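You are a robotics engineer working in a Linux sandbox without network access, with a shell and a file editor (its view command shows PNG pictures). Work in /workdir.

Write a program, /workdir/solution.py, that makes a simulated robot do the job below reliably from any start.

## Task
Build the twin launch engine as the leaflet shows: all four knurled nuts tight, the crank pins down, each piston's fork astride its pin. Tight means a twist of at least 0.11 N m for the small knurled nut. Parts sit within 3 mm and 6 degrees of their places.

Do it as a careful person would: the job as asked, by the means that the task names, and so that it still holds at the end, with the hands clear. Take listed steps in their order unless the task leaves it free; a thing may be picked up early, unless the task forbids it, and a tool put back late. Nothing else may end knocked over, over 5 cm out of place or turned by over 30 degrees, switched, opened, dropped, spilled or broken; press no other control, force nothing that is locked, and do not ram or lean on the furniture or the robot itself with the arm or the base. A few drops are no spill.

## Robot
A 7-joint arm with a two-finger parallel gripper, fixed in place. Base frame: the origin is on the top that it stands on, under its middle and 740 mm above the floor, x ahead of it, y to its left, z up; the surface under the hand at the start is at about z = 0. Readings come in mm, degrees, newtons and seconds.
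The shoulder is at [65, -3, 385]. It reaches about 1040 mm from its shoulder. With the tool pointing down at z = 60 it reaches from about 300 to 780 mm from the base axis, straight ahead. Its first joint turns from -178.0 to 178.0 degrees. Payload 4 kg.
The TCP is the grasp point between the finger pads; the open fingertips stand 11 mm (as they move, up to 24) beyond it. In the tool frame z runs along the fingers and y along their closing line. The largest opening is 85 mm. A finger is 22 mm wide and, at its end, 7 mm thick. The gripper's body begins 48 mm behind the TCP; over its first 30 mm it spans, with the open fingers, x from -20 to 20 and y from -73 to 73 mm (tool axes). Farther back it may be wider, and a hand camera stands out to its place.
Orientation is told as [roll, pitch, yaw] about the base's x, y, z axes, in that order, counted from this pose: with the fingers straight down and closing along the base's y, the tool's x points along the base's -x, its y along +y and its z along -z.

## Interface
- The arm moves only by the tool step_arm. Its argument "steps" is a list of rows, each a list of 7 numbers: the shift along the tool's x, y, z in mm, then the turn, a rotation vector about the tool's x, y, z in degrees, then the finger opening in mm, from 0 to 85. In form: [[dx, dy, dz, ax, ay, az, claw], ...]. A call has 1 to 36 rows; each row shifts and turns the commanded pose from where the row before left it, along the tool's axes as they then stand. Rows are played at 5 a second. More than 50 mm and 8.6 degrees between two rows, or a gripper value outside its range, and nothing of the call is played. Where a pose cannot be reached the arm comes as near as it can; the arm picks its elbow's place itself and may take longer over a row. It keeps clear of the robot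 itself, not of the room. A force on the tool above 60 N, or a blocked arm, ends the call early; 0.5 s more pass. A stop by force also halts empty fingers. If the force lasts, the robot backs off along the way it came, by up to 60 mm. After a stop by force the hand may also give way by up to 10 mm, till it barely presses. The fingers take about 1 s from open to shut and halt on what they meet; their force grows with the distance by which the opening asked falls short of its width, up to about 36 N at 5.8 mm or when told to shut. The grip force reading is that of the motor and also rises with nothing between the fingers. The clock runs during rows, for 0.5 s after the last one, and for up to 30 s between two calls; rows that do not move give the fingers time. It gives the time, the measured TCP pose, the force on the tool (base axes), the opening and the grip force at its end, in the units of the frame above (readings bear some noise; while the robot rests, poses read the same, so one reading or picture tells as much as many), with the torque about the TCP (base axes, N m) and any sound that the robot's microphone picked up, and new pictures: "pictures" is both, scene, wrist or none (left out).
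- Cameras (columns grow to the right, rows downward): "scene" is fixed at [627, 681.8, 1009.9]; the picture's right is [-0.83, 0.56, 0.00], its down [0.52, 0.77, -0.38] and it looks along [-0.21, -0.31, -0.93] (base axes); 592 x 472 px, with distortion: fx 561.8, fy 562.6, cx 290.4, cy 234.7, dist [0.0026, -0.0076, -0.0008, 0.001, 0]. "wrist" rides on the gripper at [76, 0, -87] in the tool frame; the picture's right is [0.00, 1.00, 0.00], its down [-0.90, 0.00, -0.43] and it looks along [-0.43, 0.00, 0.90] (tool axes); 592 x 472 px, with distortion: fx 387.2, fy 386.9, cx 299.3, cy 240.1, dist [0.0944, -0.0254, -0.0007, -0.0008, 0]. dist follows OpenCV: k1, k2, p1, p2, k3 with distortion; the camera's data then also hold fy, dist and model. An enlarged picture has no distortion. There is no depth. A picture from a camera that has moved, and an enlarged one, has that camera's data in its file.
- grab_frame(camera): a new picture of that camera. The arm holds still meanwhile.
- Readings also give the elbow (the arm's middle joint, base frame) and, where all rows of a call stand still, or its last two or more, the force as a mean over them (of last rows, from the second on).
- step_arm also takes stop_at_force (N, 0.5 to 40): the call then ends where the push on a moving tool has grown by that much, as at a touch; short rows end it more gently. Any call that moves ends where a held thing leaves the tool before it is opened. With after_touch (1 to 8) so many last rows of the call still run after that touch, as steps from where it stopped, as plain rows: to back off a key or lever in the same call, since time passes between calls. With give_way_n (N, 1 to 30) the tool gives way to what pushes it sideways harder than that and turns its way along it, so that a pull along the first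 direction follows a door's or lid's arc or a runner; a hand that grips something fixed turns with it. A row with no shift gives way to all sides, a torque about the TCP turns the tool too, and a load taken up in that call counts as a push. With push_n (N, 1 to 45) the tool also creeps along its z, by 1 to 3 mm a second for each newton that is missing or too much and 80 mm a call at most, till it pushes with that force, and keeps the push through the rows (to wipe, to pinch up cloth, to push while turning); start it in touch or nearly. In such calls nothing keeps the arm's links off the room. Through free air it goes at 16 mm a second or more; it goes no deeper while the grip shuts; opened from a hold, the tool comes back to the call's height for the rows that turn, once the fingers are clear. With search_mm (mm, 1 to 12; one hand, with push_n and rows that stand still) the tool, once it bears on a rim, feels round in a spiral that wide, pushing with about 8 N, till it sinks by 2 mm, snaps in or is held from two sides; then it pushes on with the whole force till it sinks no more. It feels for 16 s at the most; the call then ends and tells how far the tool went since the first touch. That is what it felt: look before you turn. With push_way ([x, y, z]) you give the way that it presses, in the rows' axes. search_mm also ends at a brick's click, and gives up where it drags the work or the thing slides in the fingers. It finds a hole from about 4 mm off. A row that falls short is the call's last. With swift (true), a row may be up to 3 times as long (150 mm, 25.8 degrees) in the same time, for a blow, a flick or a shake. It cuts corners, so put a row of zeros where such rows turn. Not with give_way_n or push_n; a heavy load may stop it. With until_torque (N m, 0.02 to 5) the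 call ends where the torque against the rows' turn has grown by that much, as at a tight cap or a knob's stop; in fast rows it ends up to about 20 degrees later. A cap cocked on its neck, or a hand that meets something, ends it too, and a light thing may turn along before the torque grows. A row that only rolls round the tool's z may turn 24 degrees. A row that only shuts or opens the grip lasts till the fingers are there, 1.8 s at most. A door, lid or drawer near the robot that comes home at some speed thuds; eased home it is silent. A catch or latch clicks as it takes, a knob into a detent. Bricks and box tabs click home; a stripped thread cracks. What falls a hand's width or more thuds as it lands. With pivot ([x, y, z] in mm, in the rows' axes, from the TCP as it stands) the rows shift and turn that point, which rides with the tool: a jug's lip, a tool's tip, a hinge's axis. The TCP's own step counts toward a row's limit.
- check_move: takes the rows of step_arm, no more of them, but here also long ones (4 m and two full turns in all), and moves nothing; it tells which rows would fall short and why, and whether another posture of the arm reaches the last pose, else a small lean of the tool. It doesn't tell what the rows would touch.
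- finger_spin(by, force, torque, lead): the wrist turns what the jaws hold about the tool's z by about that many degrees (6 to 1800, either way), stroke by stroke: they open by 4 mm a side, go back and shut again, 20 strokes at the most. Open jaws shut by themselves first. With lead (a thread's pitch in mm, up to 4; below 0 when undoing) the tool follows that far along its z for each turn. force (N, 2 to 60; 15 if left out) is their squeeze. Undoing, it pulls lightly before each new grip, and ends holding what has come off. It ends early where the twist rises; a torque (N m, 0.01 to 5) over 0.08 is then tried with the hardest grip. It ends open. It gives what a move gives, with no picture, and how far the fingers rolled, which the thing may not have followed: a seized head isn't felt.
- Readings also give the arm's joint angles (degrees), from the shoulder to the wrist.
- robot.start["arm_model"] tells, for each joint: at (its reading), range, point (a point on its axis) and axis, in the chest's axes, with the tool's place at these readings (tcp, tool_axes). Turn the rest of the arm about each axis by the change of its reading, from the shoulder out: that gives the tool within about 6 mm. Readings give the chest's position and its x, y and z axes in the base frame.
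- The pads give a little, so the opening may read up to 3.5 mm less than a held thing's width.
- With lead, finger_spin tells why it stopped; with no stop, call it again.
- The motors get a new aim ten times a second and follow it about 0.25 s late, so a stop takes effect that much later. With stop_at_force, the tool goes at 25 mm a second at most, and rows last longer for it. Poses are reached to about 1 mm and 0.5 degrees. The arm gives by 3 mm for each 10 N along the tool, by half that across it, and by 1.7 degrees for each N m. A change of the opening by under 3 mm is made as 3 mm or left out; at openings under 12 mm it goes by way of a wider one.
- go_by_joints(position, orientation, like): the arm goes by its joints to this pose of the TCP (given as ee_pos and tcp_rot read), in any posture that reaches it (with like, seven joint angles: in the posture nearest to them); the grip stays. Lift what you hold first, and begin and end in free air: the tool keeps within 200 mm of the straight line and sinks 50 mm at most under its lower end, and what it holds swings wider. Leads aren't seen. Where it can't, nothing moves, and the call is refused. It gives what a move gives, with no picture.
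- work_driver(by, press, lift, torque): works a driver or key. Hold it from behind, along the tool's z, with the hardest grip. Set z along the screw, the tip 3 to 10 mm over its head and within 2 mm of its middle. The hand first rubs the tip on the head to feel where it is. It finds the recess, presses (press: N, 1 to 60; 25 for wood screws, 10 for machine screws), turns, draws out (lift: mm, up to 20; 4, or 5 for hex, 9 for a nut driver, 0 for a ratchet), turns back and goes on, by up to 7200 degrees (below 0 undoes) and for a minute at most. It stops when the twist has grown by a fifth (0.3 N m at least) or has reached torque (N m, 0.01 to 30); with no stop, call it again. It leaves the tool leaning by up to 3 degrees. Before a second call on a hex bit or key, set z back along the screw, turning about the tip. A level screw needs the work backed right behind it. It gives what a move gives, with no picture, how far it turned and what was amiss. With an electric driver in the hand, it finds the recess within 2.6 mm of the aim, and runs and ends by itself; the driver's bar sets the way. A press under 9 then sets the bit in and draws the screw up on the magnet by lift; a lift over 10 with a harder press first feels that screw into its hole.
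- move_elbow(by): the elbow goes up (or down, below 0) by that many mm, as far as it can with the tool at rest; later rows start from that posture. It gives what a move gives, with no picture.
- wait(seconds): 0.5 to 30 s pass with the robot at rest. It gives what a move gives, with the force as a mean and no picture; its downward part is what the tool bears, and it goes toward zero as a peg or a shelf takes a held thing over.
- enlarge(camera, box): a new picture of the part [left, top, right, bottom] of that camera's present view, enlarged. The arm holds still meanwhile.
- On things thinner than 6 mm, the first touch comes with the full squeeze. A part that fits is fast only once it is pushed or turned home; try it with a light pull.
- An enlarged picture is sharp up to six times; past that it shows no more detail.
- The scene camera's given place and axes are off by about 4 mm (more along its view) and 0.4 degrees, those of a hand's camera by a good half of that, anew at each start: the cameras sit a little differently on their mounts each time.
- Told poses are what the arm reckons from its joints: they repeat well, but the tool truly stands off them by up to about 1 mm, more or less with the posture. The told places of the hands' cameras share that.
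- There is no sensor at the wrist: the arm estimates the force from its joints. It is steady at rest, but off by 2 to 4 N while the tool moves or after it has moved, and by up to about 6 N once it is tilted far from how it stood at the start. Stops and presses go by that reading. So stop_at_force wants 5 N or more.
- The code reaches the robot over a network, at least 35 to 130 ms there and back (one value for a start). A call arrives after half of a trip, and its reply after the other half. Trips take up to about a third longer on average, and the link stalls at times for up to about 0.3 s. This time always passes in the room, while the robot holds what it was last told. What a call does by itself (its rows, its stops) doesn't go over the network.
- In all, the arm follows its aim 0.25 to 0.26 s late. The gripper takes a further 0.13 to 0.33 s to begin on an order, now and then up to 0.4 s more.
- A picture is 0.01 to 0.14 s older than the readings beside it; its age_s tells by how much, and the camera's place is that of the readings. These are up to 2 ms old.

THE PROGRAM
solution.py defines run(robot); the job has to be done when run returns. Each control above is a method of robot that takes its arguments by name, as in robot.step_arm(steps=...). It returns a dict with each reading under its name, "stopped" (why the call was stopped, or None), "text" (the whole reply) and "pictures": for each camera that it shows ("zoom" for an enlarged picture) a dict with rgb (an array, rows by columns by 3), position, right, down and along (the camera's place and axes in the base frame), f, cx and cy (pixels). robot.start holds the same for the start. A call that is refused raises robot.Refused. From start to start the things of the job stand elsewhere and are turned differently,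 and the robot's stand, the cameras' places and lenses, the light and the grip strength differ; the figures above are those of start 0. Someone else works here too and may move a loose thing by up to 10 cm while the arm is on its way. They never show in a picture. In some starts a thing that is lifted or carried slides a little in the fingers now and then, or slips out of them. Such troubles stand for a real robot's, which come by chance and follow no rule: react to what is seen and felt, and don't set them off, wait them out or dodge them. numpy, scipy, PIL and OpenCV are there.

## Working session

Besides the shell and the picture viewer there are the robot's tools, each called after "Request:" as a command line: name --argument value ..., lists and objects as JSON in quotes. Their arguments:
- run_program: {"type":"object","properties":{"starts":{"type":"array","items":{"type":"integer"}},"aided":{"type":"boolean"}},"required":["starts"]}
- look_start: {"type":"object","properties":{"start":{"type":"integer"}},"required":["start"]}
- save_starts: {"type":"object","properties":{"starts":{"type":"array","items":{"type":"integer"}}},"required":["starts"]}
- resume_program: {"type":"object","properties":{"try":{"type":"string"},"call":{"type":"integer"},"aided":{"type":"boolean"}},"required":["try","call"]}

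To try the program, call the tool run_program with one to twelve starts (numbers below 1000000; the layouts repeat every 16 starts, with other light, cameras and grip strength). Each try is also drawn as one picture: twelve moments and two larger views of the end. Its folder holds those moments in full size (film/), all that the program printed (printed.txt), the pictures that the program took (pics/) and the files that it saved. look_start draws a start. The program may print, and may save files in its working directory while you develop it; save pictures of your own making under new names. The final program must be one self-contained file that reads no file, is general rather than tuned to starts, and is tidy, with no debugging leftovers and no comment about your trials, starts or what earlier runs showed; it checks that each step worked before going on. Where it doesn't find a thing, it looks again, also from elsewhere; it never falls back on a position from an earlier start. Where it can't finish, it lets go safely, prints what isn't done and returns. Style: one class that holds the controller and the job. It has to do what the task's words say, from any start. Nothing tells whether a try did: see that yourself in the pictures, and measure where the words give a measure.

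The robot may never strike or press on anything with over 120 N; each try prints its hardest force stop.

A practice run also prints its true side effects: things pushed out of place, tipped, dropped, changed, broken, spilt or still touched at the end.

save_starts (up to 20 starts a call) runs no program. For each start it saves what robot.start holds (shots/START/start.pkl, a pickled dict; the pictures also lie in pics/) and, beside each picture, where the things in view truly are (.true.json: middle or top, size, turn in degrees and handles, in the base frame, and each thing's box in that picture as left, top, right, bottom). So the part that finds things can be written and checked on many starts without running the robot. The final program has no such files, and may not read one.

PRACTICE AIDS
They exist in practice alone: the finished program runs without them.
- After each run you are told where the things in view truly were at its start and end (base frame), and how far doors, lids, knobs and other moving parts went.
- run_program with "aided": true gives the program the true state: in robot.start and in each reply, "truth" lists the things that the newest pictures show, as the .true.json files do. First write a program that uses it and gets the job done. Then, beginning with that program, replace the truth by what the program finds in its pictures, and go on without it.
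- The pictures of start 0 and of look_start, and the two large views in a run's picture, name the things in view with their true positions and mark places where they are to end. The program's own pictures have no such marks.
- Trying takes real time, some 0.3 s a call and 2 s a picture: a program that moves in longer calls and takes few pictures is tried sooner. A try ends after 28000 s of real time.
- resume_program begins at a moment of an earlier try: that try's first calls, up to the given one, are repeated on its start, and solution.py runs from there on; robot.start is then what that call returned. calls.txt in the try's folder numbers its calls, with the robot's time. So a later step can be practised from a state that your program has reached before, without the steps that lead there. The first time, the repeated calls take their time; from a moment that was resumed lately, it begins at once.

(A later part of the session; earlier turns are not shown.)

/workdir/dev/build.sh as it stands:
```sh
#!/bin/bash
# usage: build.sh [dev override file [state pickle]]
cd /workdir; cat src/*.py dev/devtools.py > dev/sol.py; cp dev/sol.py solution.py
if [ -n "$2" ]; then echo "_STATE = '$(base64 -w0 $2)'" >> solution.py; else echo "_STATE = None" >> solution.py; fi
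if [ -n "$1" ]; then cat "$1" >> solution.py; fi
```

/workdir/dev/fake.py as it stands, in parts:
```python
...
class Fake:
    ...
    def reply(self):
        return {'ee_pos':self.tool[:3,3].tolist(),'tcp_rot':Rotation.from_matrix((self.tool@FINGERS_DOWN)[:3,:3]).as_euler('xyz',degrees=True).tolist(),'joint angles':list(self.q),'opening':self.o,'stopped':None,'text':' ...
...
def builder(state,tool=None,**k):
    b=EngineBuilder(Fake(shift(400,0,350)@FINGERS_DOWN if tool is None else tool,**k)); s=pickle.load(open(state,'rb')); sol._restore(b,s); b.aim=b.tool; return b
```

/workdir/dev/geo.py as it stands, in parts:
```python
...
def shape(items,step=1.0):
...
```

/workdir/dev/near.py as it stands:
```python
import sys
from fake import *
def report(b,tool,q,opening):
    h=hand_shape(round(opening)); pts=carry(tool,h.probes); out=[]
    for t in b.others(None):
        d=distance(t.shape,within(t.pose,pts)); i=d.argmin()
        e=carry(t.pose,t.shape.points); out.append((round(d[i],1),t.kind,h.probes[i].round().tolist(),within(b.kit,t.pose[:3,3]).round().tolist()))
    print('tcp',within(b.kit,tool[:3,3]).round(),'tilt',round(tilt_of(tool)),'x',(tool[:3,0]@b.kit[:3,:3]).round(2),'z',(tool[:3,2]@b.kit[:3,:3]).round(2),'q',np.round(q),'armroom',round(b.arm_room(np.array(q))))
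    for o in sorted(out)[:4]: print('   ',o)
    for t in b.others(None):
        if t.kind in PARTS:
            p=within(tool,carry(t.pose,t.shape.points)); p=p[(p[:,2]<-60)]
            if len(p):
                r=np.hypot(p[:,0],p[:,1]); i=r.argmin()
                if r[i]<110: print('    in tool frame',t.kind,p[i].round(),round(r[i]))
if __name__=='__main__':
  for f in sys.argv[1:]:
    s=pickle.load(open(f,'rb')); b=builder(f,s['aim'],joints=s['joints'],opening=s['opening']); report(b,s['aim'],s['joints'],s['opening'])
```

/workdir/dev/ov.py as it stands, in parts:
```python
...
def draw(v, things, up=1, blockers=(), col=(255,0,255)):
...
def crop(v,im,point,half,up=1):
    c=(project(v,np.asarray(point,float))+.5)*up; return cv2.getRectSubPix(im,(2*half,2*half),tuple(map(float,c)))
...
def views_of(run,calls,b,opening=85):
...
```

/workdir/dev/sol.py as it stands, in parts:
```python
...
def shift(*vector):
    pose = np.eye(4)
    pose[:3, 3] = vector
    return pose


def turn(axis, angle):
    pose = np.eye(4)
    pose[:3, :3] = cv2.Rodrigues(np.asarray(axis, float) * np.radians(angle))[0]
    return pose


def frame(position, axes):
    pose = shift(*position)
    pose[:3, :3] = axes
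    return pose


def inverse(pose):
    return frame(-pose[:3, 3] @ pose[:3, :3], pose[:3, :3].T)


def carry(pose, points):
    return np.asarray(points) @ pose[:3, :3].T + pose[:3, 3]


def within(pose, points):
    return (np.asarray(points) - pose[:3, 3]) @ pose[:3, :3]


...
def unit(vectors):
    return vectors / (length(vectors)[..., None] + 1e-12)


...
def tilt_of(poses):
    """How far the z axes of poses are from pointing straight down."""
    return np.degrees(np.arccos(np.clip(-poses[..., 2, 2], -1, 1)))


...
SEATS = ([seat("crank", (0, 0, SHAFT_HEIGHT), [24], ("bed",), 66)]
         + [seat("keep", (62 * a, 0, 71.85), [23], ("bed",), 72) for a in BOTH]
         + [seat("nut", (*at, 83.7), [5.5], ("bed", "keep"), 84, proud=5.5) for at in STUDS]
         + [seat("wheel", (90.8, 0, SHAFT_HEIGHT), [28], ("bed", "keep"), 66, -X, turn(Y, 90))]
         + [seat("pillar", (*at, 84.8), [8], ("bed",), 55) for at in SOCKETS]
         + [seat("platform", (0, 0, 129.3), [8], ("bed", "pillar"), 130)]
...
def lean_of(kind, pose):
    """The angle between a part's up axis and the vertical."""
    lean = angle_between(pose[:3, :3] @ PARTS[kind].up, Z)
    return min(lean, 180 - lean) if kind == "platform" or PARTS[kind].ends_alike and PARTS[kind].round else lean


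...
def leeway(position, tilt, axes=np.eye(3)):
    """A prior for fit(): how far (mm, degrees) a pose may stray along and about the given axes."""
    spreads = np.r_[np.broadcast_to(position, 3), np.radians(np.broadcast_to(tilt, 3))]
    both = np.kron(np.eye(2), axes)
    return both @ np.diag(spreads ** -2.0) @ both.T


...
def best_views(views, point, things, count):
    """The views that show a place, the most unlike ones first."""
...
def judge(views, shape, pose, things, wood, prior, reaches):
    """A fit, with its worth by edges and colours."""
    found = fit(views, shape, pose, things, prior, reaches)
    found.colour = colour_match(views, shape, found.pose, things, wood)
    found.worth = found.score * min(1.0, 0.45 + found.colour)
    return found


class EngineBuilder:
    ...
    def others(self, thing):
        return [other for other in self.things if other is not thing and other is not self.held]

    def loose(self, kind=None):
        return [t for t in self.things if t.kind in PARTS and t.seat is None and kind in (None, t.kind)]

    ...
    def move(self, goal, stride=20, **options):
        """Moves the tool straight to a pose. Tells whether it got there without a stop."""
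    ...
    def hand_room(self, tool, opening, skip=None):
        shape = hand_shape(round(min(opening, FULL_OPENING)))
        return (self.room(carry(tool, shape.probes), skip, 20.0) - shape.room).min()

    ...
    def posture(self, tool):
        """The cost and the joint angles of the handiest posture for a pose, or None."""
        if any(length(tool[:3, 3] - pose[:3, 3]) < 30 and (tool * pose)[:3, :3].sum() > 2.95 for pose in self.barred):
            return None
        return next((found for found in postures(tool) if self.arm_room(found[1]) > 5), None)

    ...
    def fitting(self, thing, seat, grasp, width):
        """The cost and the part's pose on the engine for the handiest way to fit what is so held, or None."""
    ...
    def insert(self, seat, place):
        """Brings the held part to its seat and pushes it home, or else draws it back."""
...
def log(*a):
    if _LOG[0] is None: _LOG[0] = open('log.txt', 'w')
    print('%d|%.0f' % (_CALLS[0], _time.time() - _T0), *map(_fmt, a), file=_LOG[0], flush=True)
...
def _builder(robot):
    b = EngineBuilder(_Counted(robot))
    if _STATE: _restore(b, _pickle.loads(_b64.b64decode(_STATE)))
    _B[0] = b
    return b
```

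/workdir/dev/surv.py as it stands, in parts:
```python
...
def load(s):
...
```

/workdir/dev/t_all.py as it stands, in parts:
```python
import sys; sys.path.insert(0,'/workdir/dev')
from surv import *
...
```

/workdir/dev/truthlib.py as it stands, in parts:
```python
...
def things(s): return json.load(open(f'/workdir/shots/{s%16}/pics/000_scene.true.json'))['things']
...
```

```bash
cd /workdir; cat > dev/ex_blk.py <<'E'


def run(robot):
    b = _builder(robot); b.held = None; b.aim = b.tool; b.claw = 0
    def show(tag): log(tag, within(b.kit, b.tool[:3, 3]), tilt_of(b.tool), b.tool[:3, 2] @ b.kit[:3, :3], b.tool[:3, 0] @ b.kit[:3, :3], b.joints, np.array(b.reply['ft_force']))
    show('start')
    for k in range(14):
        ok = b.move(shift(0, 0, -12) @ b.aim, 6, stop_at_force=10); show(ok)
        if not ok or b.tool[2, 3] < 60: break
    b.robot.grab_frame(camera='scene')
    b.robot.enlarge(camera='scene', box=[280, 60, 592, 360])
E
dev/build.sh dev/ex_blk.py runs/049_start75/state_0514.pkl
```

```text
(no output)
```

Request:
resume_program --try "049_start75" --call 513

```text
start 75: the program ran to its end; ended at 1253 s after 16 calls; force stops 0; side effects: lt nut2 is still touched; picture: runs/050_start75/film.png
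truly, at the start (base frame, mm): bright twin crank middle [376.0, 349.0, 21.0], turned 179.0 degrees; brass bearing keep middle [803.0, 392.0, 15.0], turned -147.0 degrees; brass bearing keep middle [731.0, 302.0, 18.0], turned 105.0 degrees; maroon disc wheel middle [329.0, 408.0, 48.0], turned -93.0 degrees; turned pillar middle [628.0, 363.0, 61.0], turned -180.0 degrees; turned pillar middle [628.0, 313.0, 61.0], turned -180.0 degrees; turned pillar middle [581.0, 363.0, 61.0], turned -180.0 degrees; turned pillar middle [581.0, 313.0, 61.0], turned -180.0 degrees; maroon cylinder platform middle [687.0, 213.0, 24.0], turned -180.0 degrees; lagged cylinder middle [187.0, 257.0, 38.0], turned -82.0 degrees; fork-ended piston middle [230.0, 220.0, 87.0], turned -180.0 degrees; brass gland head middle [174.0, 396.0, 23.0], turned -138.0 degrees; lagged cylinder middle [66.0, 254.0, 38.0], turned -11.0 degrees; fork-ended piston middle [140.0, 220.0, 87.0], turned -180.0 degrees; brass gland head middle [139.0, 474.0, 13.0], turned 12.0 degrees; small knurled nut middle [740.0, 441.0, 18.0], turned 165.0 degrees
truly, at the end (base frame, mm): bright twin crank middle [412.0, 270.0, 62.0], turned -180.0 degrees; brass bearing keep middle [363.0, 270.0, 72.0], turned -180.0 degrees; brass bearing keep middle [487.0, 270.0, 72.0], turned 180.0 degrees; maroon disc wheel middle [329.0, 408.0, 48.0], turned -93.0 degrees; turned pillar middle [628.0, 363.0, 61.0], turned 180.0 degrees; turned pillar middle [628.0, 313.0, 61.0], turned 180.0 degrees; turned pillar middle [581.0, 363.0, 61.0], turned 180.0 degrees; turned pillar middle [581.0, 313.0, 61.0], turned 180.0 degrees; maroon cylinder platform middle [687.0, 213.0, 24.0], turned 180.0 degrees; lagged cylinder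 middle [187.0, 257.0, 38.0], turned -82.0 degrees; fork-ended piston middle [230.0, 220.0, 87.0], turned 180.0 degrees; brass gland head middle [174.0, 396.0, 23.0], turned -138.0 degrees; lagged cylinder middle [66.0, 254.0, 38.0], turned -12.0 degrees; fork-ended piston middle [140.0, 220.0, 87.0], turned 180.0 degrees; brass gland head middle [139.0, 474.0, 13.0], turned 12.0 degrees; small knurled nut middle [363.0, 291.0, 84.0], turned 65.0 degrees
```

```bash
cd /workdir; cat runs/050_start75/log.txt | cut -c1-220; ls runs/050_start75/pics
```

```text
517|228 start [97.4 -171.6 210.1] 60.00 [-0.75 -0.44 -0.50] [-0.43 -0.25 0.87] [65.2 49.2 -24.3 132.3 -56.4 -74.1 12.50] [0.10 0.50 1.40]
518|229 True [97.1 -171.1 197.6] 60.00 [-0.75 -0.44 -0.50] [-0.43 -0.25 0.87] [65.6 51.5 -23.7 132.2 -55.2 -75.4 10.80] [-0.90 -0.40 1.70]
519|229 True [96.7 -171.4 185.5] 60.00 [-0.75 -0.43 -0.50] [-0.43 -0.25 0.87] [66.0 53.6 -23.0 131.9 -54.1 -76.5 9.40] [-1.00 -0.10 2.10]
520|230 True [97.0 -171.7 173.8] 60.00 [-0.75 -0.44 -0.50] [-0.43 -0.25 0.87] [66.4 55.7 -22.4 131.5 -53.1 -77.5 8.00] [0.10 0.20 1.80]
521|230 True [96.7 -171.4 161.2] 60.00 [-0.75 -0.44 -0.50] [-0.43 -0.25 0.87] [66.7 57.9 -21.7 131.1 -52.1 -78.5 6.70] [0.40 0.20 1.00]
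522|231 True [96.9 -172.0 149.9] 60.00 [-0.75 -0.44 -0.50] [-0.43 -0.25 0.87] [67.0 59.9 -21.1 130.6 -51.2 -79.4 5.50] [-0.40 -0.50 2.20]
523|232 True [96.5 -171.6 137.8] 60.00 [-0.75 -0.44 -0.50] [-0.43 -0.25 0.87] [67.3 61.9 -20.5 130.0 -50.3 -80.3 4.30] [-1.50 -0.90 2.60]
524|232 True [96.6 -171.5 125.5] 60.00 [-0.75 -0.44 -0.50] [-0.43 -0.25 0.87] [67.0 64.2 -20.6 129.4 -49.5 -81.7 3.70] [0.50 0.10 2.10]
525|233 True [96.8 -171.1 113.8] 60.00 [-0.75 -0.44 -0.50] [-0.43 -0.25 0.87] [67.4 66.1 -20.00 128.7 -48.8 -82.4 2.60] [-0.80 -1.10 1.30]
526|233 True [96.8 -171.2 101.6] 60.00 [-0.75 -0.44 -0.50] [-0.43 -0.25 0.87] [67.6 68.1 -19.40 127.9 -48.0 -83.1 1.70] [-0.40 -1.00 1.40]
527|234 True [96.5 -171.4 89.4] 60.00 [-0.75 -0.43 -0.50] [-0.43 -0.25 0.87] [67.9 70.0 -18.80 127.0 -47.3 -83.6 0.90] [0.30 -0.20 1.50]
528|235    ! step_arm stopped in row 2: the force on the tool changed by as much as was asked; the commanded pose now lies on the row's line, as far along as the tool got
528|235 False [96.3 -171.9 85.1] 60.00 [-0.75 -0.43 -0.50] [-0.43 -0.25 0.87] [68.1 70.7 -18.50 126.5 -47.0 -83.6 0.60] [-0.30 -1.30 2.10]
570_wrist.json
570_wrist.png
571_scene.json
571_scene.png
583_scene.json
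583_scene.png
584_zoom.json
584_zoom.png
```

View /workdir/runs/050_start75/pics/584_zoom.png

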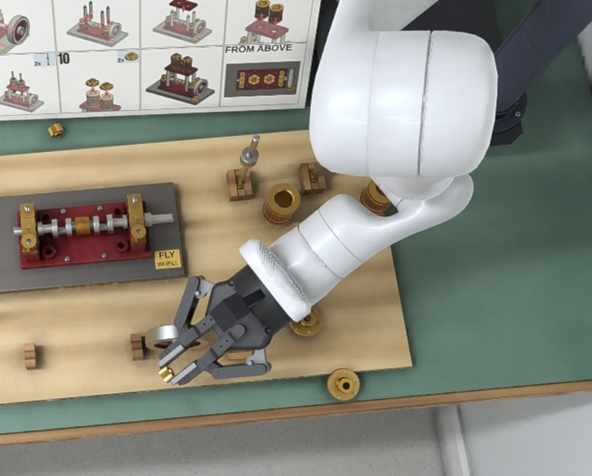

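```bash
cd /workdir/dev; export OMP_NUM_THREADS=1 OPENBLAS_NUM_THREADS=1; cat > /tmp/t3.py <<'E'
import sys; sys.path.insert(0,'/workdir/dev')
from near import *
f='../runs/049_start75/state_0514.pkl'; b=builder(f)
z=np.array([-0.75,-0.435,-0.5]); x=np.array([-0.43,-0.25,0.866]); z=unit(z); x=unit(x-z*(x@z))
q=[68.1,70.7,-18.5,126.5,-47,-83.6,0.6]
for h in (85.1,62,37):
    tool=b.kit@frame((96.3,-171.9,h),np.array([x,np.cross(z,x),z]).T); report(b,tool,q,17); print(b.hand_room(tool,25))
print([(t.kind,within(b.kit,t.pose[:3,3]).round().tolist()) for t in b.things])
E
python /tmp/t3.py
```

```text
tcp [  96. -172.   85.] tilt 60 x [-0.43 -0.25  0.87] z [-0.75 -0.43 -0.5 ] q [ 68.  71. -18. 126. -47. -84.   1.] armroom 30
    (np.float64(37.2), 'rests', [-11.0, 15.0, 24.0], [0.0, 0.0, 0.0])
    (np.float64(51.4), 'board', [-11.0, -12.0, 24.0], [0.0, 0.0, 0.0])
    (np.float64(54.0), 'head', [-68.0, -20.0, -102.0], [251.0, -126.0, 11.0])
    (np.float64(75.1), 'piston', [-29.0, 36.0, -250.0], [285.0, 50.0, 12.0])
15.0
tcp [  96. -172.   62.] tilt 60 x [-0.43 -0.25  0.87] z [-0.75 -0.43 -0.5 ] q [ 68.  71. -18. 126. -47. -84.   1.] armroom 30
    (np.float64(20.4), 'rests', [-68.0, -2.0, -80.0], [0.0, 0.0, 0.0])
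    (np.float64(28.3), 'board', [-11.0, -9.0, 24.0], [0.0, 0.0, 0.0])
    (np.float64(35.3), 'head', [-68.0, -20.0, -121.0], [251.0, -126.0, 11.0])
    (np.float64(62.2), 'bed', [-14.0, 62.0, -62.0], [0.0, 0.0, 0.0])
    in tool frame piston [ -52.   93. -286.] 107
    in tool frame head [-101.  -34. -115.] 106
15.0
tcp [  96. -172.   37.] tilt 60 x [-0.43 -0.25  0.87] z [-0.75 -0.43 -0.5 ] q [ 68.  71. -18. 126. -47. -84.   1.] armroom 30
    (np.float64(0.1), 'rests', [-68.0, 8.0, -80.0], [0.0, 0.0, 0.0])
    (np.float64(3.3), 'board', [-11.0, -9.0, 24.0], [0.0, 0.0, 0.0])
    (np.float64(17.4), 'head', [-68.0, -20.0, -121.0], [251.0, -126.0, 11.0])
    (np.float64(40.7), 'bed', [-14.0, 65.0, -68.0], [0.0, 0.0, 0.0])
    in tool frame piston [ -30.   93. -299.] 98
    in tool frame cylinder [ -81.   72. -193.] 109
    in tool frame head [ -79.  -32. -128.] 86
-4.9376975836256385
[('stand', [424.0, 270.0, -0.0]), ('bed', [0.0, 0.0, 0.0]), ('board', [0.0, 0.0, 0.0]), ('rests', [0.0, 0.0, 0.0]), ('sill', [0.0, 0.0, 0.0]), ('leaflet', [92.0, 151.0, -0.0]), ('pillar', [-203.0, -43.0, 60.0]), ('pillar', [-203.0, -93.0, 60.0]), ('pillar', [-156.0, -43.0, 60.0]), ('pillar', [-156.0, -93.0, 60.0]), ('piston', [195.0, 50.0, 12.0]), ('piston', [285.0, 50.0, 12.0]), ('platform', [-262.0, 57.0, 24.0]), ('cloth', [0.0, 0.0, 0.0]), ('crank', [-0.0, 0.0, 66.0]), ('wheel', [-116.0, 237.0, 24.0]), ('cylinder', [360.0, 17.0, 12.0]), ('cylinder', [238.0, 13.0, 12.0]), ('keep', [-62.0, -0.0, 72.0]), ('keep', [62.0, -0.0, 72.0]), ('head', [286.0, -200.0, 2.0]), ('head', [251.0, -126.0, 11.0]), ('nut', [102.0, -143.0, 92.0]), ('nut', [-62.0, 21.0, 84.0]), ('nut', [62.0, -21.0, 84.0]), ('nut', [-62.0, -21.0, 84.0])]
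```

```bash
cd /workdir; grep -E " found | kit " runs/047_start75/log.txt | cut -c1-120; for r in runs/039_* runs/047_* runs/036_*; do grep -H -E "^[0-9]+\|[0-9]+ found wheel" $r/log.txt | head -1 | cut -c1-120; done; ls runs/047_start75/pics | head -8; sed -n 1,52p runs/047_start75/calls.txt | awk '{printf "%s:%s ",$1,$4}'
```

```text
20|24 kit 0.46 [424.6 269.4 -0.03] [0.51 -0.33 -1.73] [-0.05 0.06 -0.07]
51|92 found crank [48.7 -78.5 21.4] 89.83 0.47 0.94
51|104 found wheel [-115.9 237.4 24.4] 83.11 0.53 0.99
51|121 found cylinder [359.5 16.87 37.7] 0.30 0.44 0.89
51|121 found cylinder [238.3 13.45 37.7] 0.40 0.43 0.89
51|136 found keep [-305.8 -32.5 19.74] 1.64 0.53 0.74
51|136 found keep [-378.2 -122.5 17.68] 24.91 0.53 0.95
51|140 found head [286.3 -203.4 11.88] 15.99 0.49 0.90
51|140 found head [251.1 -125.6 21.7] 0.40 0.47 0.89
51|141 found nut [-400.3 35.7 6.02] 4.08 0.70 0.82
51|141 found nut [-288.8 149.8 5.48] 0.51 0.69 0.90
51|141 found nut [-315.0 -171.9 18.19] 0.85 0.62 0.77
51|141 found nut [-251.1 -124.6 18.83] 3.34 0.55 0.94
238|351    ! refused go_by_joints it found no way there; nothing moved
runs/039_start49/log.txt:51|93 found wheel [90.9 -186.4 48.6] 89.75 0.49 0.77
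runs/039_start50/log.txt:51|88 found wheel [238.1 24.5 49.0] 89.77 0.42 0.77
runs/039_start52/log.txt:51|102 found wheel [187.7 -52.0 48.1] 89.98 0.51 0.81
runs/039_start55/log.txt:51|78 found wheel [208.0 -102.9 47.1] 89.78 0.43 0.64
runs/039_start56/log.txt:51|71 found wheel [2.14 95.2 46.1] 89.84 0.42 0.80
runs/039_start58/log.txt:51|106 found wheel [153.5 -54.8 48.0] 89.95 0.51 0.79
runs/039_start59/log.txt:51|97 found wheel [95.8 -138.5 48.0] 89.90 0.45 0.82
runs/039_start60/log.txt:51|103 found wheel [157.7 173.2 10.99] 0.54 0.48 0.62
runs/047_start66/log.txt:51|98 found wheel [238.4 25.4 49.9] 89.90 0.44 0.66
runs/047_start67/log.txt:51|90 found wheel [147.2 -97.1 47.7] 90.00 0.50 0.83
runs/047_start68/log.txt:51|101 found wheel [187.7 -52.4 48.2] 89.94 0.48 0.81
runs/047_start69/log.txt:51|93 found wheel [167.2 -77.0 48.3] 89.58 0.54 0.74
runs/047_start70/log.txt:51|91 found wheel [62.9 107.2 47.2] 89.56 0.53 0.83
runs/047_start74/log.txt:51|95 found wheel [152.9 -54.8 48.2] 89.95 0.48 0.79
runs/047_start75/log.txt:51|104 found wheel [-115.9 237.4 24.4] 83.11 0.53 0.99
runs/047_start76/log.txt:51|131 found wheel [157.0 174.4 11.76] 0.47 0.60 0.61
runs/036_start32/log.txt:51|88 found wheel [164.2 -85.7 47.5] 89.86 0.46 0.60
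runs/036_start37/log.txt:51|112 found wheel [167.3 -75.3 49.3] 89.87 0.56 0.74
runs/036_start38/log.txt:51|79 found wheel [62.7 106.9 48.8] 89.56 0.51 0.84
runs/036_start41/log.txt:51|99 found wheel [182.7 -60.6 48.4] 89.97 0.39 1.00
runs/036_start43/log.txt:51|102 found wheel [95.4 -138.3 47.1] 89.97 0.50 0.81
runs/036_start45/log.txt:51|102 found wheel [170.1 -69.8 48.1] 90.00 0.55 0.80
runs/036_start46/log.txt:51|90 found wheel [156.0 44.8 48.1] 89.90 0.50 0.81
runs/036_start47/log.txt:51|75 found wheel [153.7 84.8 47.7] 89.99 0.45 0.77
000_scene.json
000_scene.png
000_wrist.json
000_wrist.png
002_zoom.json
002_zoom.png
006_zoom.json
006_zoom.png
1:step_arm 2:enlarge 3:go_by_joints 4:wait 5:enlarge 6:go_by_joints 7:wait 8:enlarge 9:go_by_joints 10:wait 11:enlarge 12:go_by_joints 13:wait 14:enlarge 15:go_by_joints 16:wait 17:enlarge 18:go_by_joints 19:wait 20:enlarge 21:enlarge 22:go_by_joints 23:enlarge 24:enlarge 25:go_by_joints 26:enlarge 27:enlarge 28:go_by_joints 29:enlarge 30:enlarge 31:go_by_joints 32:enlarge 33:enlarge 34:go_by_joints 35:enlarge 36:enlarge 37:go_by_joints 38:enlarge 39:enlarge 40:go_by_joints 41:enlarge 42:enlarge 43:go_by_joints 44:enlarge 45:enlarge 46:go_by_joints 47:enlarge 48:enlarge 49:go_by_joints 50:enlarge 51:enlarge 52:step_arm 
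```

```bash
cd /workdir; cat src/30_sight.py
```

```text
# ---------------------------------------------------------------- pictures

def make_view(picture, mount=np.eye(4)):
    """A picture with its camera's pose and the edge data that the fits use."""
    left, _, right = np.linalg.svd(np.array([picture["right"], picture["down"], picture["along"]]).T)
    told = frame(picture["position"], left @ right)
    view = Record(rgb=picture["rgb"], told=told, pose=told @ mount, f=picture["f"], blockers=[],
                  centre=np.array([picture["cx"], picture["cy"]]), size=np.array(picture["rgb"].shape[1::-1]))
    smooth = cv2.GaussianBlur(np.sqrt(view.rgb.astype(np.float32) + 8), (0, 0), 0.9)
    gx, gy = cv2.Sobel(smooth, -1, 1, 0, scale=1 / 8), cv2.Sobel(smooth, -1, 0, 1, scale=1 / 8)
    view.tensor = np.dstack([(gx * gx - gy * gy).sum(2), 2 * (gx * gy).sum(2)])
    view.noise = max(0.04, float(np.sqrt(np.median((gx * gx + gy * gy).sum(2)))))
    view.gaps = view.tints = None
    return view


def project(view, points):
    local = within(view.pose, points)
    return local[..., :2] / np.maximum(local[..., 2:], 1.0) * view.f + view.centre


def inside(view, pixels, border=3):
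    half = (view.size - 1) / 2
    return (np.abs(pixels[..., 0] - half[0]) < half[0] - border) & (np.abs(pixels[..., 1] - half[1]) < half[1] - border)


def pixels_per_mm(view, point):
    return view.f / length(point - view.pose[:3, 3])


def on_level(view, pixels, height):
    """Where the rays through pixels meet a level plane."""
    ways = np.insert((np.asarray(pixels) - view.centre) / view.f, 2, 1, -1) @ view.pose[:3, :3].T
    return view.pose[:3, 3] + ways * (height - view.pose[2, 3]) / np.minimum(ways[..., 2:], -0.05)


def edge_gaps(view):
    """For eight edge directions, each pixel's distance from the nearest such edge."""
    if view.gaps is None:
        strength = np.sqrt(length(view.tensor)) / view.noise
        normal = np.arctan2(view.tensor[..., 1], view.tensor[..., 0]) / 2
        dx, dy = [(50 * strength * f(normal)).astype(np.int16) for f in (np.cos, np.sin)]
        edges = cv2.Canny(dx, dy, 140, 230, L2gradient=True) > 0
        bins = [edges & (np.cos(2 * (normal - k * np.pi / 8)) > 0.65) for k in range(8)]
        view.gaps = np.stack([4 * np.minimum(cv2.distanceTransform(np.uint8(~b), cv2.DIST_L2, 3), 63.75)
                              for b in bins]).astype(np.uint8)
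    return view.gaps


def blocked(view, points, blockers, swell=0.0):
    """Which points are hidden from the camera by the given things or the view's own blockers."""
    result = np.zeros(len(points), bool)
    eye = view.pose[:3, 3]
    for thing, extra in [(t, swell) for t in blockers] + [(t, swell + 1) for t in view.blockers]:
        result |= hidden(thing.shape, within(thing.pose, points), within(thing.pose, eye), extra)
    return result


def seen_edges(view, shape, pose, blockers, spacing=0.0):
    """The points, directions and spacing of the shape's edges that this view can show."""
    spacing = max(spacing, 2 / pixels_per_mm(view, carry(pose, shape.middle)))
    every = int(spacing / shape.step) | 1
    points, ways, shows = outline(shape, within(pose, view.pose[:3, 3]), every)
    points, ways = carry(pose, points[shows]), ways[shows[0]] @ pose[:3, :3].T
    shows = inside(view, project(view, points))
    shows[shows] = ~blocked(view, points[shows], blockers)
    return points[shows], ways[shows], shape.step * every


def find_edges(view, points, ways, spacing, reach):
    """Looks across each model edge, up to about reach mm, for the picture's three likeliest edges.

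    Gives their offsets in mm and strengths, and the way in space that the offsets measure.
    """
    local = within(view.pose, points)
    scale = view.f / np.maximum(local[:, 2], 1.0)
    pixels = project(view, points)
    along = (project(view, points + 0.1 * ways) - pixels) * 10
    normal = unit(along)[:, ::-1] * (-1, 1)
    reach = max(reach * np.median(scale), 1.5)
    steps = np.arange(-int(1.6 * reach) - 2, int(1.6 * reach) + 3)
    at = (pixels[:, None] + steps[:, None] * normal[:, None]).astype(np.float32)
    tensor = cv2.remap(view.tensor, at[..., 0], at[..., 1], cv2.INTER_LINEAR)
    nx, ny = normal[:, :1], normal[:, 1:]
    edge = np.sqrt(np.maximum(tensor[..., 0] * (nx * nx - ny * ny) + tensor[..., 1] * 2 * nx * ny, 0))
    before, here, after = edge[:, :-2], edge[:, 1:-1], edge[:, 2:]
    offset = steps[1:-1] + np.clip((before - after) / np.minimum(2 * (before - 2 * here + after), -1e-9), -0.5, 0.5)
    contrast = np.maximum(here - 1.5 * view.noise, 0) * ((here >= before) & (here > after))
    strength = contrast / (contrast + 0.25)
    best = np.arange(len(points))[:, None], np.argsort(-strength / (1 + (offset / reach) ** 2), 1)[:, :3]
    across = np.c_[normal, -(normal * local[:, :2]).sum(1) / np.maximum(local[:, 2], 1.0)] @ view.pose[:3, :3].T
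    return Record(offset=offset[best] / scale[:, None], strength=strength[best], across=across,
                  extent=spacing * np.minimum(length(along) / scale, 1), blur=np.hypot(0.25, 0.7 / scale))


def best_step(rows, found, prior, strayed, reach):
    """The change of the unknowns that lays most model edges on found ones, tried from many sides.

    Each row tells how an edge point moves across its edge with the unknowns.
    """
    offset, strength, extent, blur = (np.concatenate([getattr(f, name) for f in found])
                                      for name in ("offset", "strength", "extent", "blur"))
    scatter = np.linalg.inv(rows.T @ (rows * extent[:, None]) / (extent.sum() + 1) * 5 / reach ** 2 + prior)
    steps = np.random.default_rng(0).normal(size=(1 if reach < 0.5 else 16, len(prior)))
    steps = steps @ np.linalg.cholesky(scatter).T * (np.arange(len(steps)) > 0)[:, None]
    for width in reach * np.array([0.6, 0.45, 0.35, 0.25, 0.2, 0.15, 0.15]):
        miss = offset - (steps @ rows.T)[..., None]
        match = strength / (1 + miss ** 2 / (2 * blur ** 2 + width ** 2)[:, None]) ** 2
        share = match ** 3
        miss, match = (miss * share).sum(2) / (share.sum(2) + 1e-30), match.max(2)
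        weight = match * extent / blur ** 2
        normal = (rows.T * weight[:, None]) @ rows + prior
        pull = (weight * miss) @ rows - (steps + strayed) @ prior
        steps = steps + np.linalg.solve(normal, pull[..., None])[..., 0]
    best = np.argmax(match @ extent - 0.25 * ((steps + strayed) @ prior * (steps + strayed)).sum(1))
    return Record(step=steps[best], score=match[best] @ extent / (extent.sum() + 10), extent=extent.sum())


def leeway(position, tilt, axes=np.eye(3)):
    """A prior for fit(): how far (mm, degrees) a pose may stray along and about the given axes."""
    spreads = np.r_[np.broadcast_to(position, 3), np.radians(np.broadcast_to(tilt, 3))]
    both = np.kron(np.eye(2), axes)
    return both @ np.diag(spreads ** -2.0) @ both.T


FREE, LEVEL = leeway(10, 30), leeway(10, (0.02, 0.02, 30))
COARSE, FINE = (4, 2, 1, 0.4), (1.5, 0.8, 0.4)


def view_slack(view, point, calibrate):
    """A prior for a view's own shift. It is looser along the view, where a small error of size tells much."""
    way = point - view.pose[:3, 3]
    along = np.outer(unit(way), unit(way))
    return (np.eye(3) - along) / 0.5 ** 2 + along / (0.5 if calibrate else 0.008 * length(way)) ** 2


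def fit(views, shape, start, blockers=(), prior=FREE, reaches=FINE, calibrate=False):
    """Moves a shape till its edges lie on the pictures' edges.

    Each of several views may be shifted a little, since the arm stands off its told poses.
    To calibrate, the hand camera's seat on its mount is fitted too.
    """
    common = 12 if calibrate else 6
    slack = [view_slack(view, start[:3, 3], calibrate) for view in views if len(views) > 1]
    prior = block_diag(prior, *[leeway(2, 0.23)] * calibrate, *slack)
    unknowns = np.zeros(len(prior))
    result = Record(score=0.0, extent=0.0)
    for reach in reaches:
        pose, rows, found = nudged(start, unknowns[:6]), [], []
        for number, view in enumerate(views):
            own = slice(common + 3 * number, common + 3 * number + 3)
            if calibrate:
                view.pose = view.told @ nudged(np.eye(4), unknowns[6:12])
            points, ways, spacing = seen_edges(view, shape, shift(*unknowns[own]) @ pose if slack else pose,
                                               blockers, reach * (1 + calibrate))
            if len(points):
                found.append(find_edges(view, points, ways, spacing, reach))
                across = found[-1].across
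                local = across @ view.pose[:3, :3]
                rows.append(np.zeros((len(points), len(unknowns))))
                rows[-1][:, :6] = np.c_[across, np.cross(points - pose[:3, 3], across)]
                if calibrate:
                    rows[-1][:, 6:12] = -np.c_[local, np.cross(within(view.pose, points), local)]
                if slack:
                    rows[-1][:, own] = across
        if rows:
            result = best_step(np.vstack(rows), found, prior, unknowns, reach)
            unknowns += result.step
    result.pose = nudged(start, unknowns[:6])
    result.mount = nudged(np.eye(4), unknowns[6:12]) if calibrate else None
    return result


def sweep(views, shape, poses, offsets, tolerance, budget=120):
    """Rough edge score of every pose at every offset from it: an array, poses by offsets."""
    poses = np.asarray(poses)
    total, count = np.zeros((len(poses), len(offsets))), np.full((len(poses), 1), 0.3 * budget)
    every = max(1, (len(shape.edges) + len(shape.flanks)) // (2 * budget))
    middle = carry(poses[0], shape.middle)
    for view in views:
        gaps, scale = edge_gaps(view), pixels_per_mm(view, middle)
        worth = np.exp(-0.5 * (np.arange(256) / (4 * max(tolerance * scale, 1))) ** 2).astype(np.float32)
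        moves = np.round(project(view, middle + offsets) - project(view, middle)).astype(int) @ (1, view.size[0])
        points, ways, shows = outline(shape, [within(p, view.pose[:3, 3]) for p in poses], every)
        points = points @ poses[:, :3, :3].transpose(0, 2, 1) + poses[:, None, :3, 3]
        pixels = project(view, points)
        along = project(view, points + ways @ poses[:, :3, :3].transpose(0, 2, 1)) - pixels
        bins = np.round(np.arctan2(along[..., 0], -along[..., 1]) * 8 / np.pi).astype(int) % 8
        places = np.round(pixels).astype(int) @ (1, view.size[0]) + bins * view.size.prod()
        weights = np.float32(length(along) / scale * shows * inside(view, pixels))
        count += weights.sum(1, keepdims=True)
        for number, weight in enumerate(weights):
            used = weight > 0
            total[number] += weight[used] @ worth.take(gaps.take(places[number, used, None] + moves, mode="clip"))
    return total / count


def best_of(scores, poses, offsets, count):
    """The best offset of each of the count best poses."""
    return [shift(*offsets[scores[k].argmax()]) @ poses[k] for k in np.argsort(-scores.max(1))[:count]]


def red_patches(view, height):
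    """The middles of the picture's maroon patches on a level plane, the largest first."""
    red, green, blue = np.moveaxis(cv2.blur(view.rgb, (3, 3)).astype(float), 2, 0)
    labels, count = ndimage.label(ndimage.binary_closing((red > 1.7 * green + 8) & (red > 1.5 * blue), iterations=2))
    patches = []
    for number in range(1, count + 1):
        pixels = np.argwhere(labels == number)[:, ::-1]
        middle = on_level(view, pixels.mean(0), height)
        patches.append((len(pixels) / pixels_per_mm(view, middle) ** 2, middle))
    return [middle for area, middle in sorted(patches, key=lambda patch: -patch[0]) if area > 1500]
```

```bash
cd /workdir/dev; export OMP_NUM_THREADS=1 OPENBLAS_NUM_THREADS=1; cat > /tmp/t4.py <<'E'
import sys; sys.path.insert(0,'/workdir/dev')
from fake import *
run='../runs/047_start75'; b=builder(run+'/state_0051.pkl'); V=views_of(run,range(22,52),b)
w=b.loose('wheel')[0]; ims=[]
for pt,th in ((w.pose[:3,3],[w,b.things[5]]),(carry(b.kit,[-40,135,8]),[])):
    row=[crop(v,draw(v,th),pt,110) for v in best_views(V,pt,[],4)]
    row+= [np.zeros_like(row[0])]*(4-len(row)); ims.append(np.hstack(row))
cv2.imwrite('/tmp/o.png',np.vstack(ims)[...,::-1])
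known=[t for t in b.others(w) if t.kind!='cloth']
for pose in (w.pose,b.kit@shift(95.8,-138.5,48)@turn(Z,-93+180)@turn(Y,90),b.kit@shift(95.8,-138.5,48)@turn(Z,-3)@turn(Y,90)):
    f=judge(best_views(V,pose[:3,3],known,4),w.shape,pose,known,b.wood,leeway(4,10),(3,1.5,0.8)); print(f.score,f.colour,f.extent,within(b.kit,f.pose[:3,3]))
for t in b.loose():
    known=[o for o in b.others(t) if o.kind!='cloth']; m=carry(t.pose,t.shape.middle); vs=best_views(V,m,known,4)
    f=judge(vs,t.shape,t.pose,known,b.wood,leeway(4,10),(3,1.5,0.8)); print(t.kind,len(vs),round(f.worth,2),round(f.extent),round(f.extent/t.shape.radius,1))
E
python /tmp/t4.py
```

```text
0.5082663729273798 0.9834299 355.8228853864972 [-115.86  236.62   20.91]
0.4917196726333056 0.7920575 2460.680454917749 [  95.55 -138.56   47.25]
0.045654270976833854 0.0086491145 2278.1553060910783 [  99.31 -136.97   45.91]
pillar 4 0.51 461 9.7
pillar 4 0.49 491 10.3
pillar 4 0.53 499 10.5
pillar 4 0.53 370 7.8
piston 4 0.43 1779 23.7
piston 4 0.43 1746 23.3
platform 4 0.62 2430 39.8
crank 4 0.47 3526 37.8
wheel 2 0.51 356 9.7
cylinder 4 0.44 2770 87.4
cylinder 4 0.42 2802 88.5
keep 4 0.54 1308 42.6
keep 3 0.52 1270 41.4
head 4 0.49 1392 71.7
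head 4 0.47 1771 91.3
nut 4 0.7 420 40.5
nut 3 0.69 318 30.7
nut 3 0.62 284 27.5
nut 4 0.54 382 36.9
```

View /tmp/o.png

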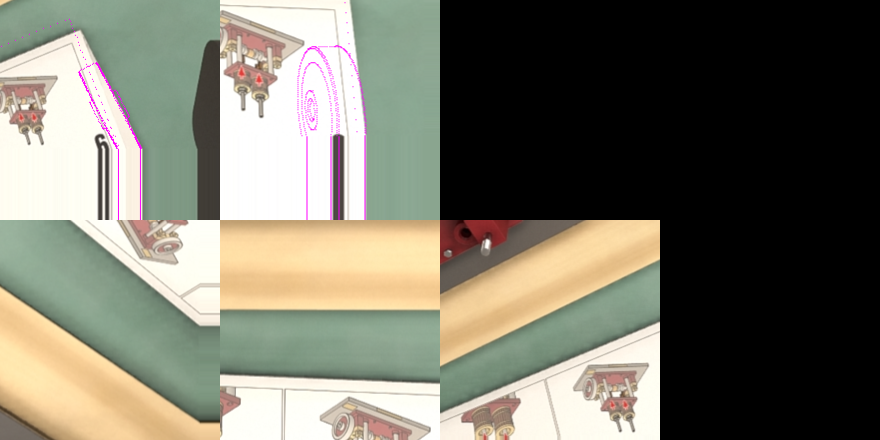

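```bash
cd /workdir; python - <<'E'
import cv2,glob,numpy as np
a=cv2.imread('runs/050_start75/pics/584_zoom.png')[100:300,0:200]; a=cv2.resize(a,None,fx=2.4,fy=2.4,interpolation=cv2.INTER_CUBIC)
fs=sorted(glob.glob('runs/049_start75/film/*.png')); print([f.split('/')[-1] for f in fs])
t=[]
for f in [fs[i] for i in (0,5,6,7,9,10)]:
    im=cv2.imread(f); t.append(cv2.resize(im[130:290,130:370],None,fx=1.5,fy=1.5,interpolation=cv2.INTER_CUBIC))
cv2.imwrite('/tmp/o.png',np.hstack([a,np.vstack([np.hstack(t[:3]),np.hstack(t[3:])])]))
E
```

```text
['00_0s.png', '01_46s.png', '02_92s.png', '03_172s.png', '04_245s.png', '05_351s.png', '06_490s.png', '07_699s.png', '08_926s.png', '09_1105s.png', '10_1339s.png', '11_1537s.png']
```

View /tmp/o.png

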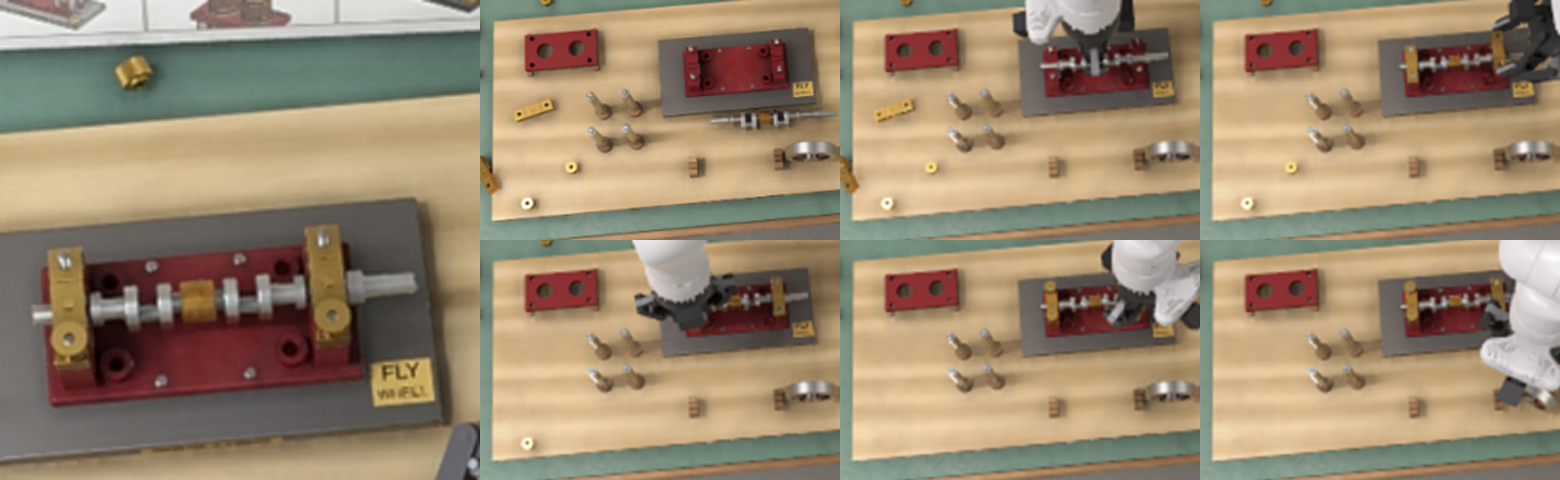

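```bash
cd /workdir/dev; export OMP_NUM_THREADS=1 OPENBLAS_NUM_THREADS=1; cat > /tmp/t5.py <<'E'
import sys; sys.path.insert(0,'/workdir/dev')
from fake import *
import collections
R=collections.defaultdict(list)
for run in sorted(glob.glob('../runs/047_*')+glob.glob('../runs/039_*')):
    f=sorted(glob.glob(run+'/state_*'))[0]; b=builder(f); n=int(f[-8:-4]); V=views_of(run,range(22,n+1),b)
    for t in b.loose():
        known=[o for o in b.others(t) if o.kind!='cloth']; m=carry(t.pose,t.shape.middle); vs=best_views(V,m,known,4)
        r=judge(vs,t.shape,t.pose,known,b.wood,leeway(4,10),(3,1.5,0.8))
        R[t.kind].append((round(r.extent/(t.shape.step*(len(t.shape.edges)+len(t.shape.flanks))),2),round(r.worth,2),len(vs),run[-2:]))
for k,v in R.items(): print(k,'median',np.median([x[0] for x in v]),'lowest',[(float(a),float(b),c,d) for a,b,c,d in sorted(v)[:4]],'least worth',min(x[1] for x in v))
E
python /tmp/t5.py
```

```text
pillar median 0.925 lowest [(0.47, 0.48, 2, '68'), (0.57, 0.48, 3, '68'), (0.71, 0.47, 3, '59'), (0.75, 0.53, 4, '75')] least worth 0.45
piston median 1.54 lowest [(0.94, 0.41, 3, '56'), (0.97, 0.45, 3, '52'), (1.02, 0.46, 3, '58'), (1.03, 0.41, 3, '67')] least worth 0.36
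platform median 2.465 lowest [(2.04, 0.56, 4, '59'), (2.05, 0.62, 4, '75'), (2.28, 0.66, 4, '69'), (2.3, 0.58, 4, '66')] least worth 0.56
crank median 1.725 lowest [(1.5, 0.5, 4, '52'), (1.61, 0.46, 4, '66'), (1.65, 0.47, 4, '50'), (1.65, 0.51, 4, '49')] least worth 0.41
wheel median 1.35 lowest [(0.22, 0.51, 2, '75'), (0.9, 0.42, 3, '56'), (1.01, 0.52, 3, '70'), (1.05, 0.47, 2, '60')] least worth 0.42
cylinder median 1.3849999999999998 lowest [(0.84, 0.39, 3, '66'), (0.86, 0.56, 2, '52'), (0.9, 0.42, 2, '66'), (0.9, 0.46, 3, '56')] least worth 0.34
keep median 1.76 lowest [(1.47, 0.49, 4, '76'), (1.48, 0.47, 4, '60'), (1.5, 0.62, 4, '70'), (1.52, 0.58, 4, '74')] least worth 0.42
head median 2.075 lowest [(1.15, 0.48, 3, '69'), (1.27, 0.47, 3, '74'), (1.32, 0.49, 3, '58'), (1.54, 0.47, 3, '67')] least worth 0.4
nut median 1.775 lowest [(0.86, 0.57, 2, '66'), (0.88, 0.71, 2, '58'), (0.96, 0.69, 2, '74'), (1.0, 0.56, 2, '55')] least worth 0.35
```

```bash
cd /workdir/dev; export OMP_NUM_THREADS=1 OPENBLAS_NUM_THREADS=1; cat > /tmp/t6.py <<'E'
import sys; sys.path.insert(0,'/workdir/dev')
from near import *
f='../runs/049_start75/state_0580.pkl'; s=pickle.load(open(f,'rb')); b=builder(f,s['aim'],joints=s['joints'],opening=17)
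print(within(b.kit,b.held.pose[:3,3]),b.grasp[:3,3],lean_of('nut',b.held.pose))
for dz in (0,-6,-12,-17.5):
    t=shift(0,0,dz)@s['aim']; print(dz,b.hand_room(t,23,b.held),b.hand_room(t,17,b.held))
r=b.fitting(b.held,SEATS[6],b.grasp,16.9); print(r[0]); t=b.bed.pose@r[1]@inverse(b.grasp); report(b,t,b.posture(t)[1],17)
V=views_of('../runs/049_start75',range(567,578),b,17)
ims=[draw(v,[x for x in b.things if x.kind in('bed','keep','nut') and x is not b.held]) for v in V]
cv2.imwrite('/tmp/o.png',np.hstack([ims[-2],ims[-1]])[...,::-1])
E
python /tmp/t6.py
```

```text
[ 62.69  19.52 106.88] [ 6.2   0.34 21.95] 0.16728460930648592
0 3.171794262269609 0.7670130877877299
-6 2.4112348732319635 -0.9257918324510896
-12 2.37352375830749 -0.9218088217845306
-17.5 1.863678799777598 -1.0791416503444236
8.319472566581315
tcp [62. -2. 89.] tilt 75 x [-0.    0.25  0.97] z [ 0.    0.97 -0.25] q [  74.   94.   38.   45.    1.  111. -140.] armroom 30
    (np.float64(0.3), 'keep', [-9.0, 8.0, 10.0], [62.0, -0.0, 72.0])
    (np.float64(0.6), 'nut', [-10.0, 8.0, -13.0], [62.0, -21.0, 84.0])
    (np.float64(2.7), 'crank', [-11.0, -16.0, 7.0], [-0.0, 0.0, 66.0])
    (np.float64(5.7), 'bed', [6.0, 8.0, 22.0], [0.0, 0.0, 0.0])
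```

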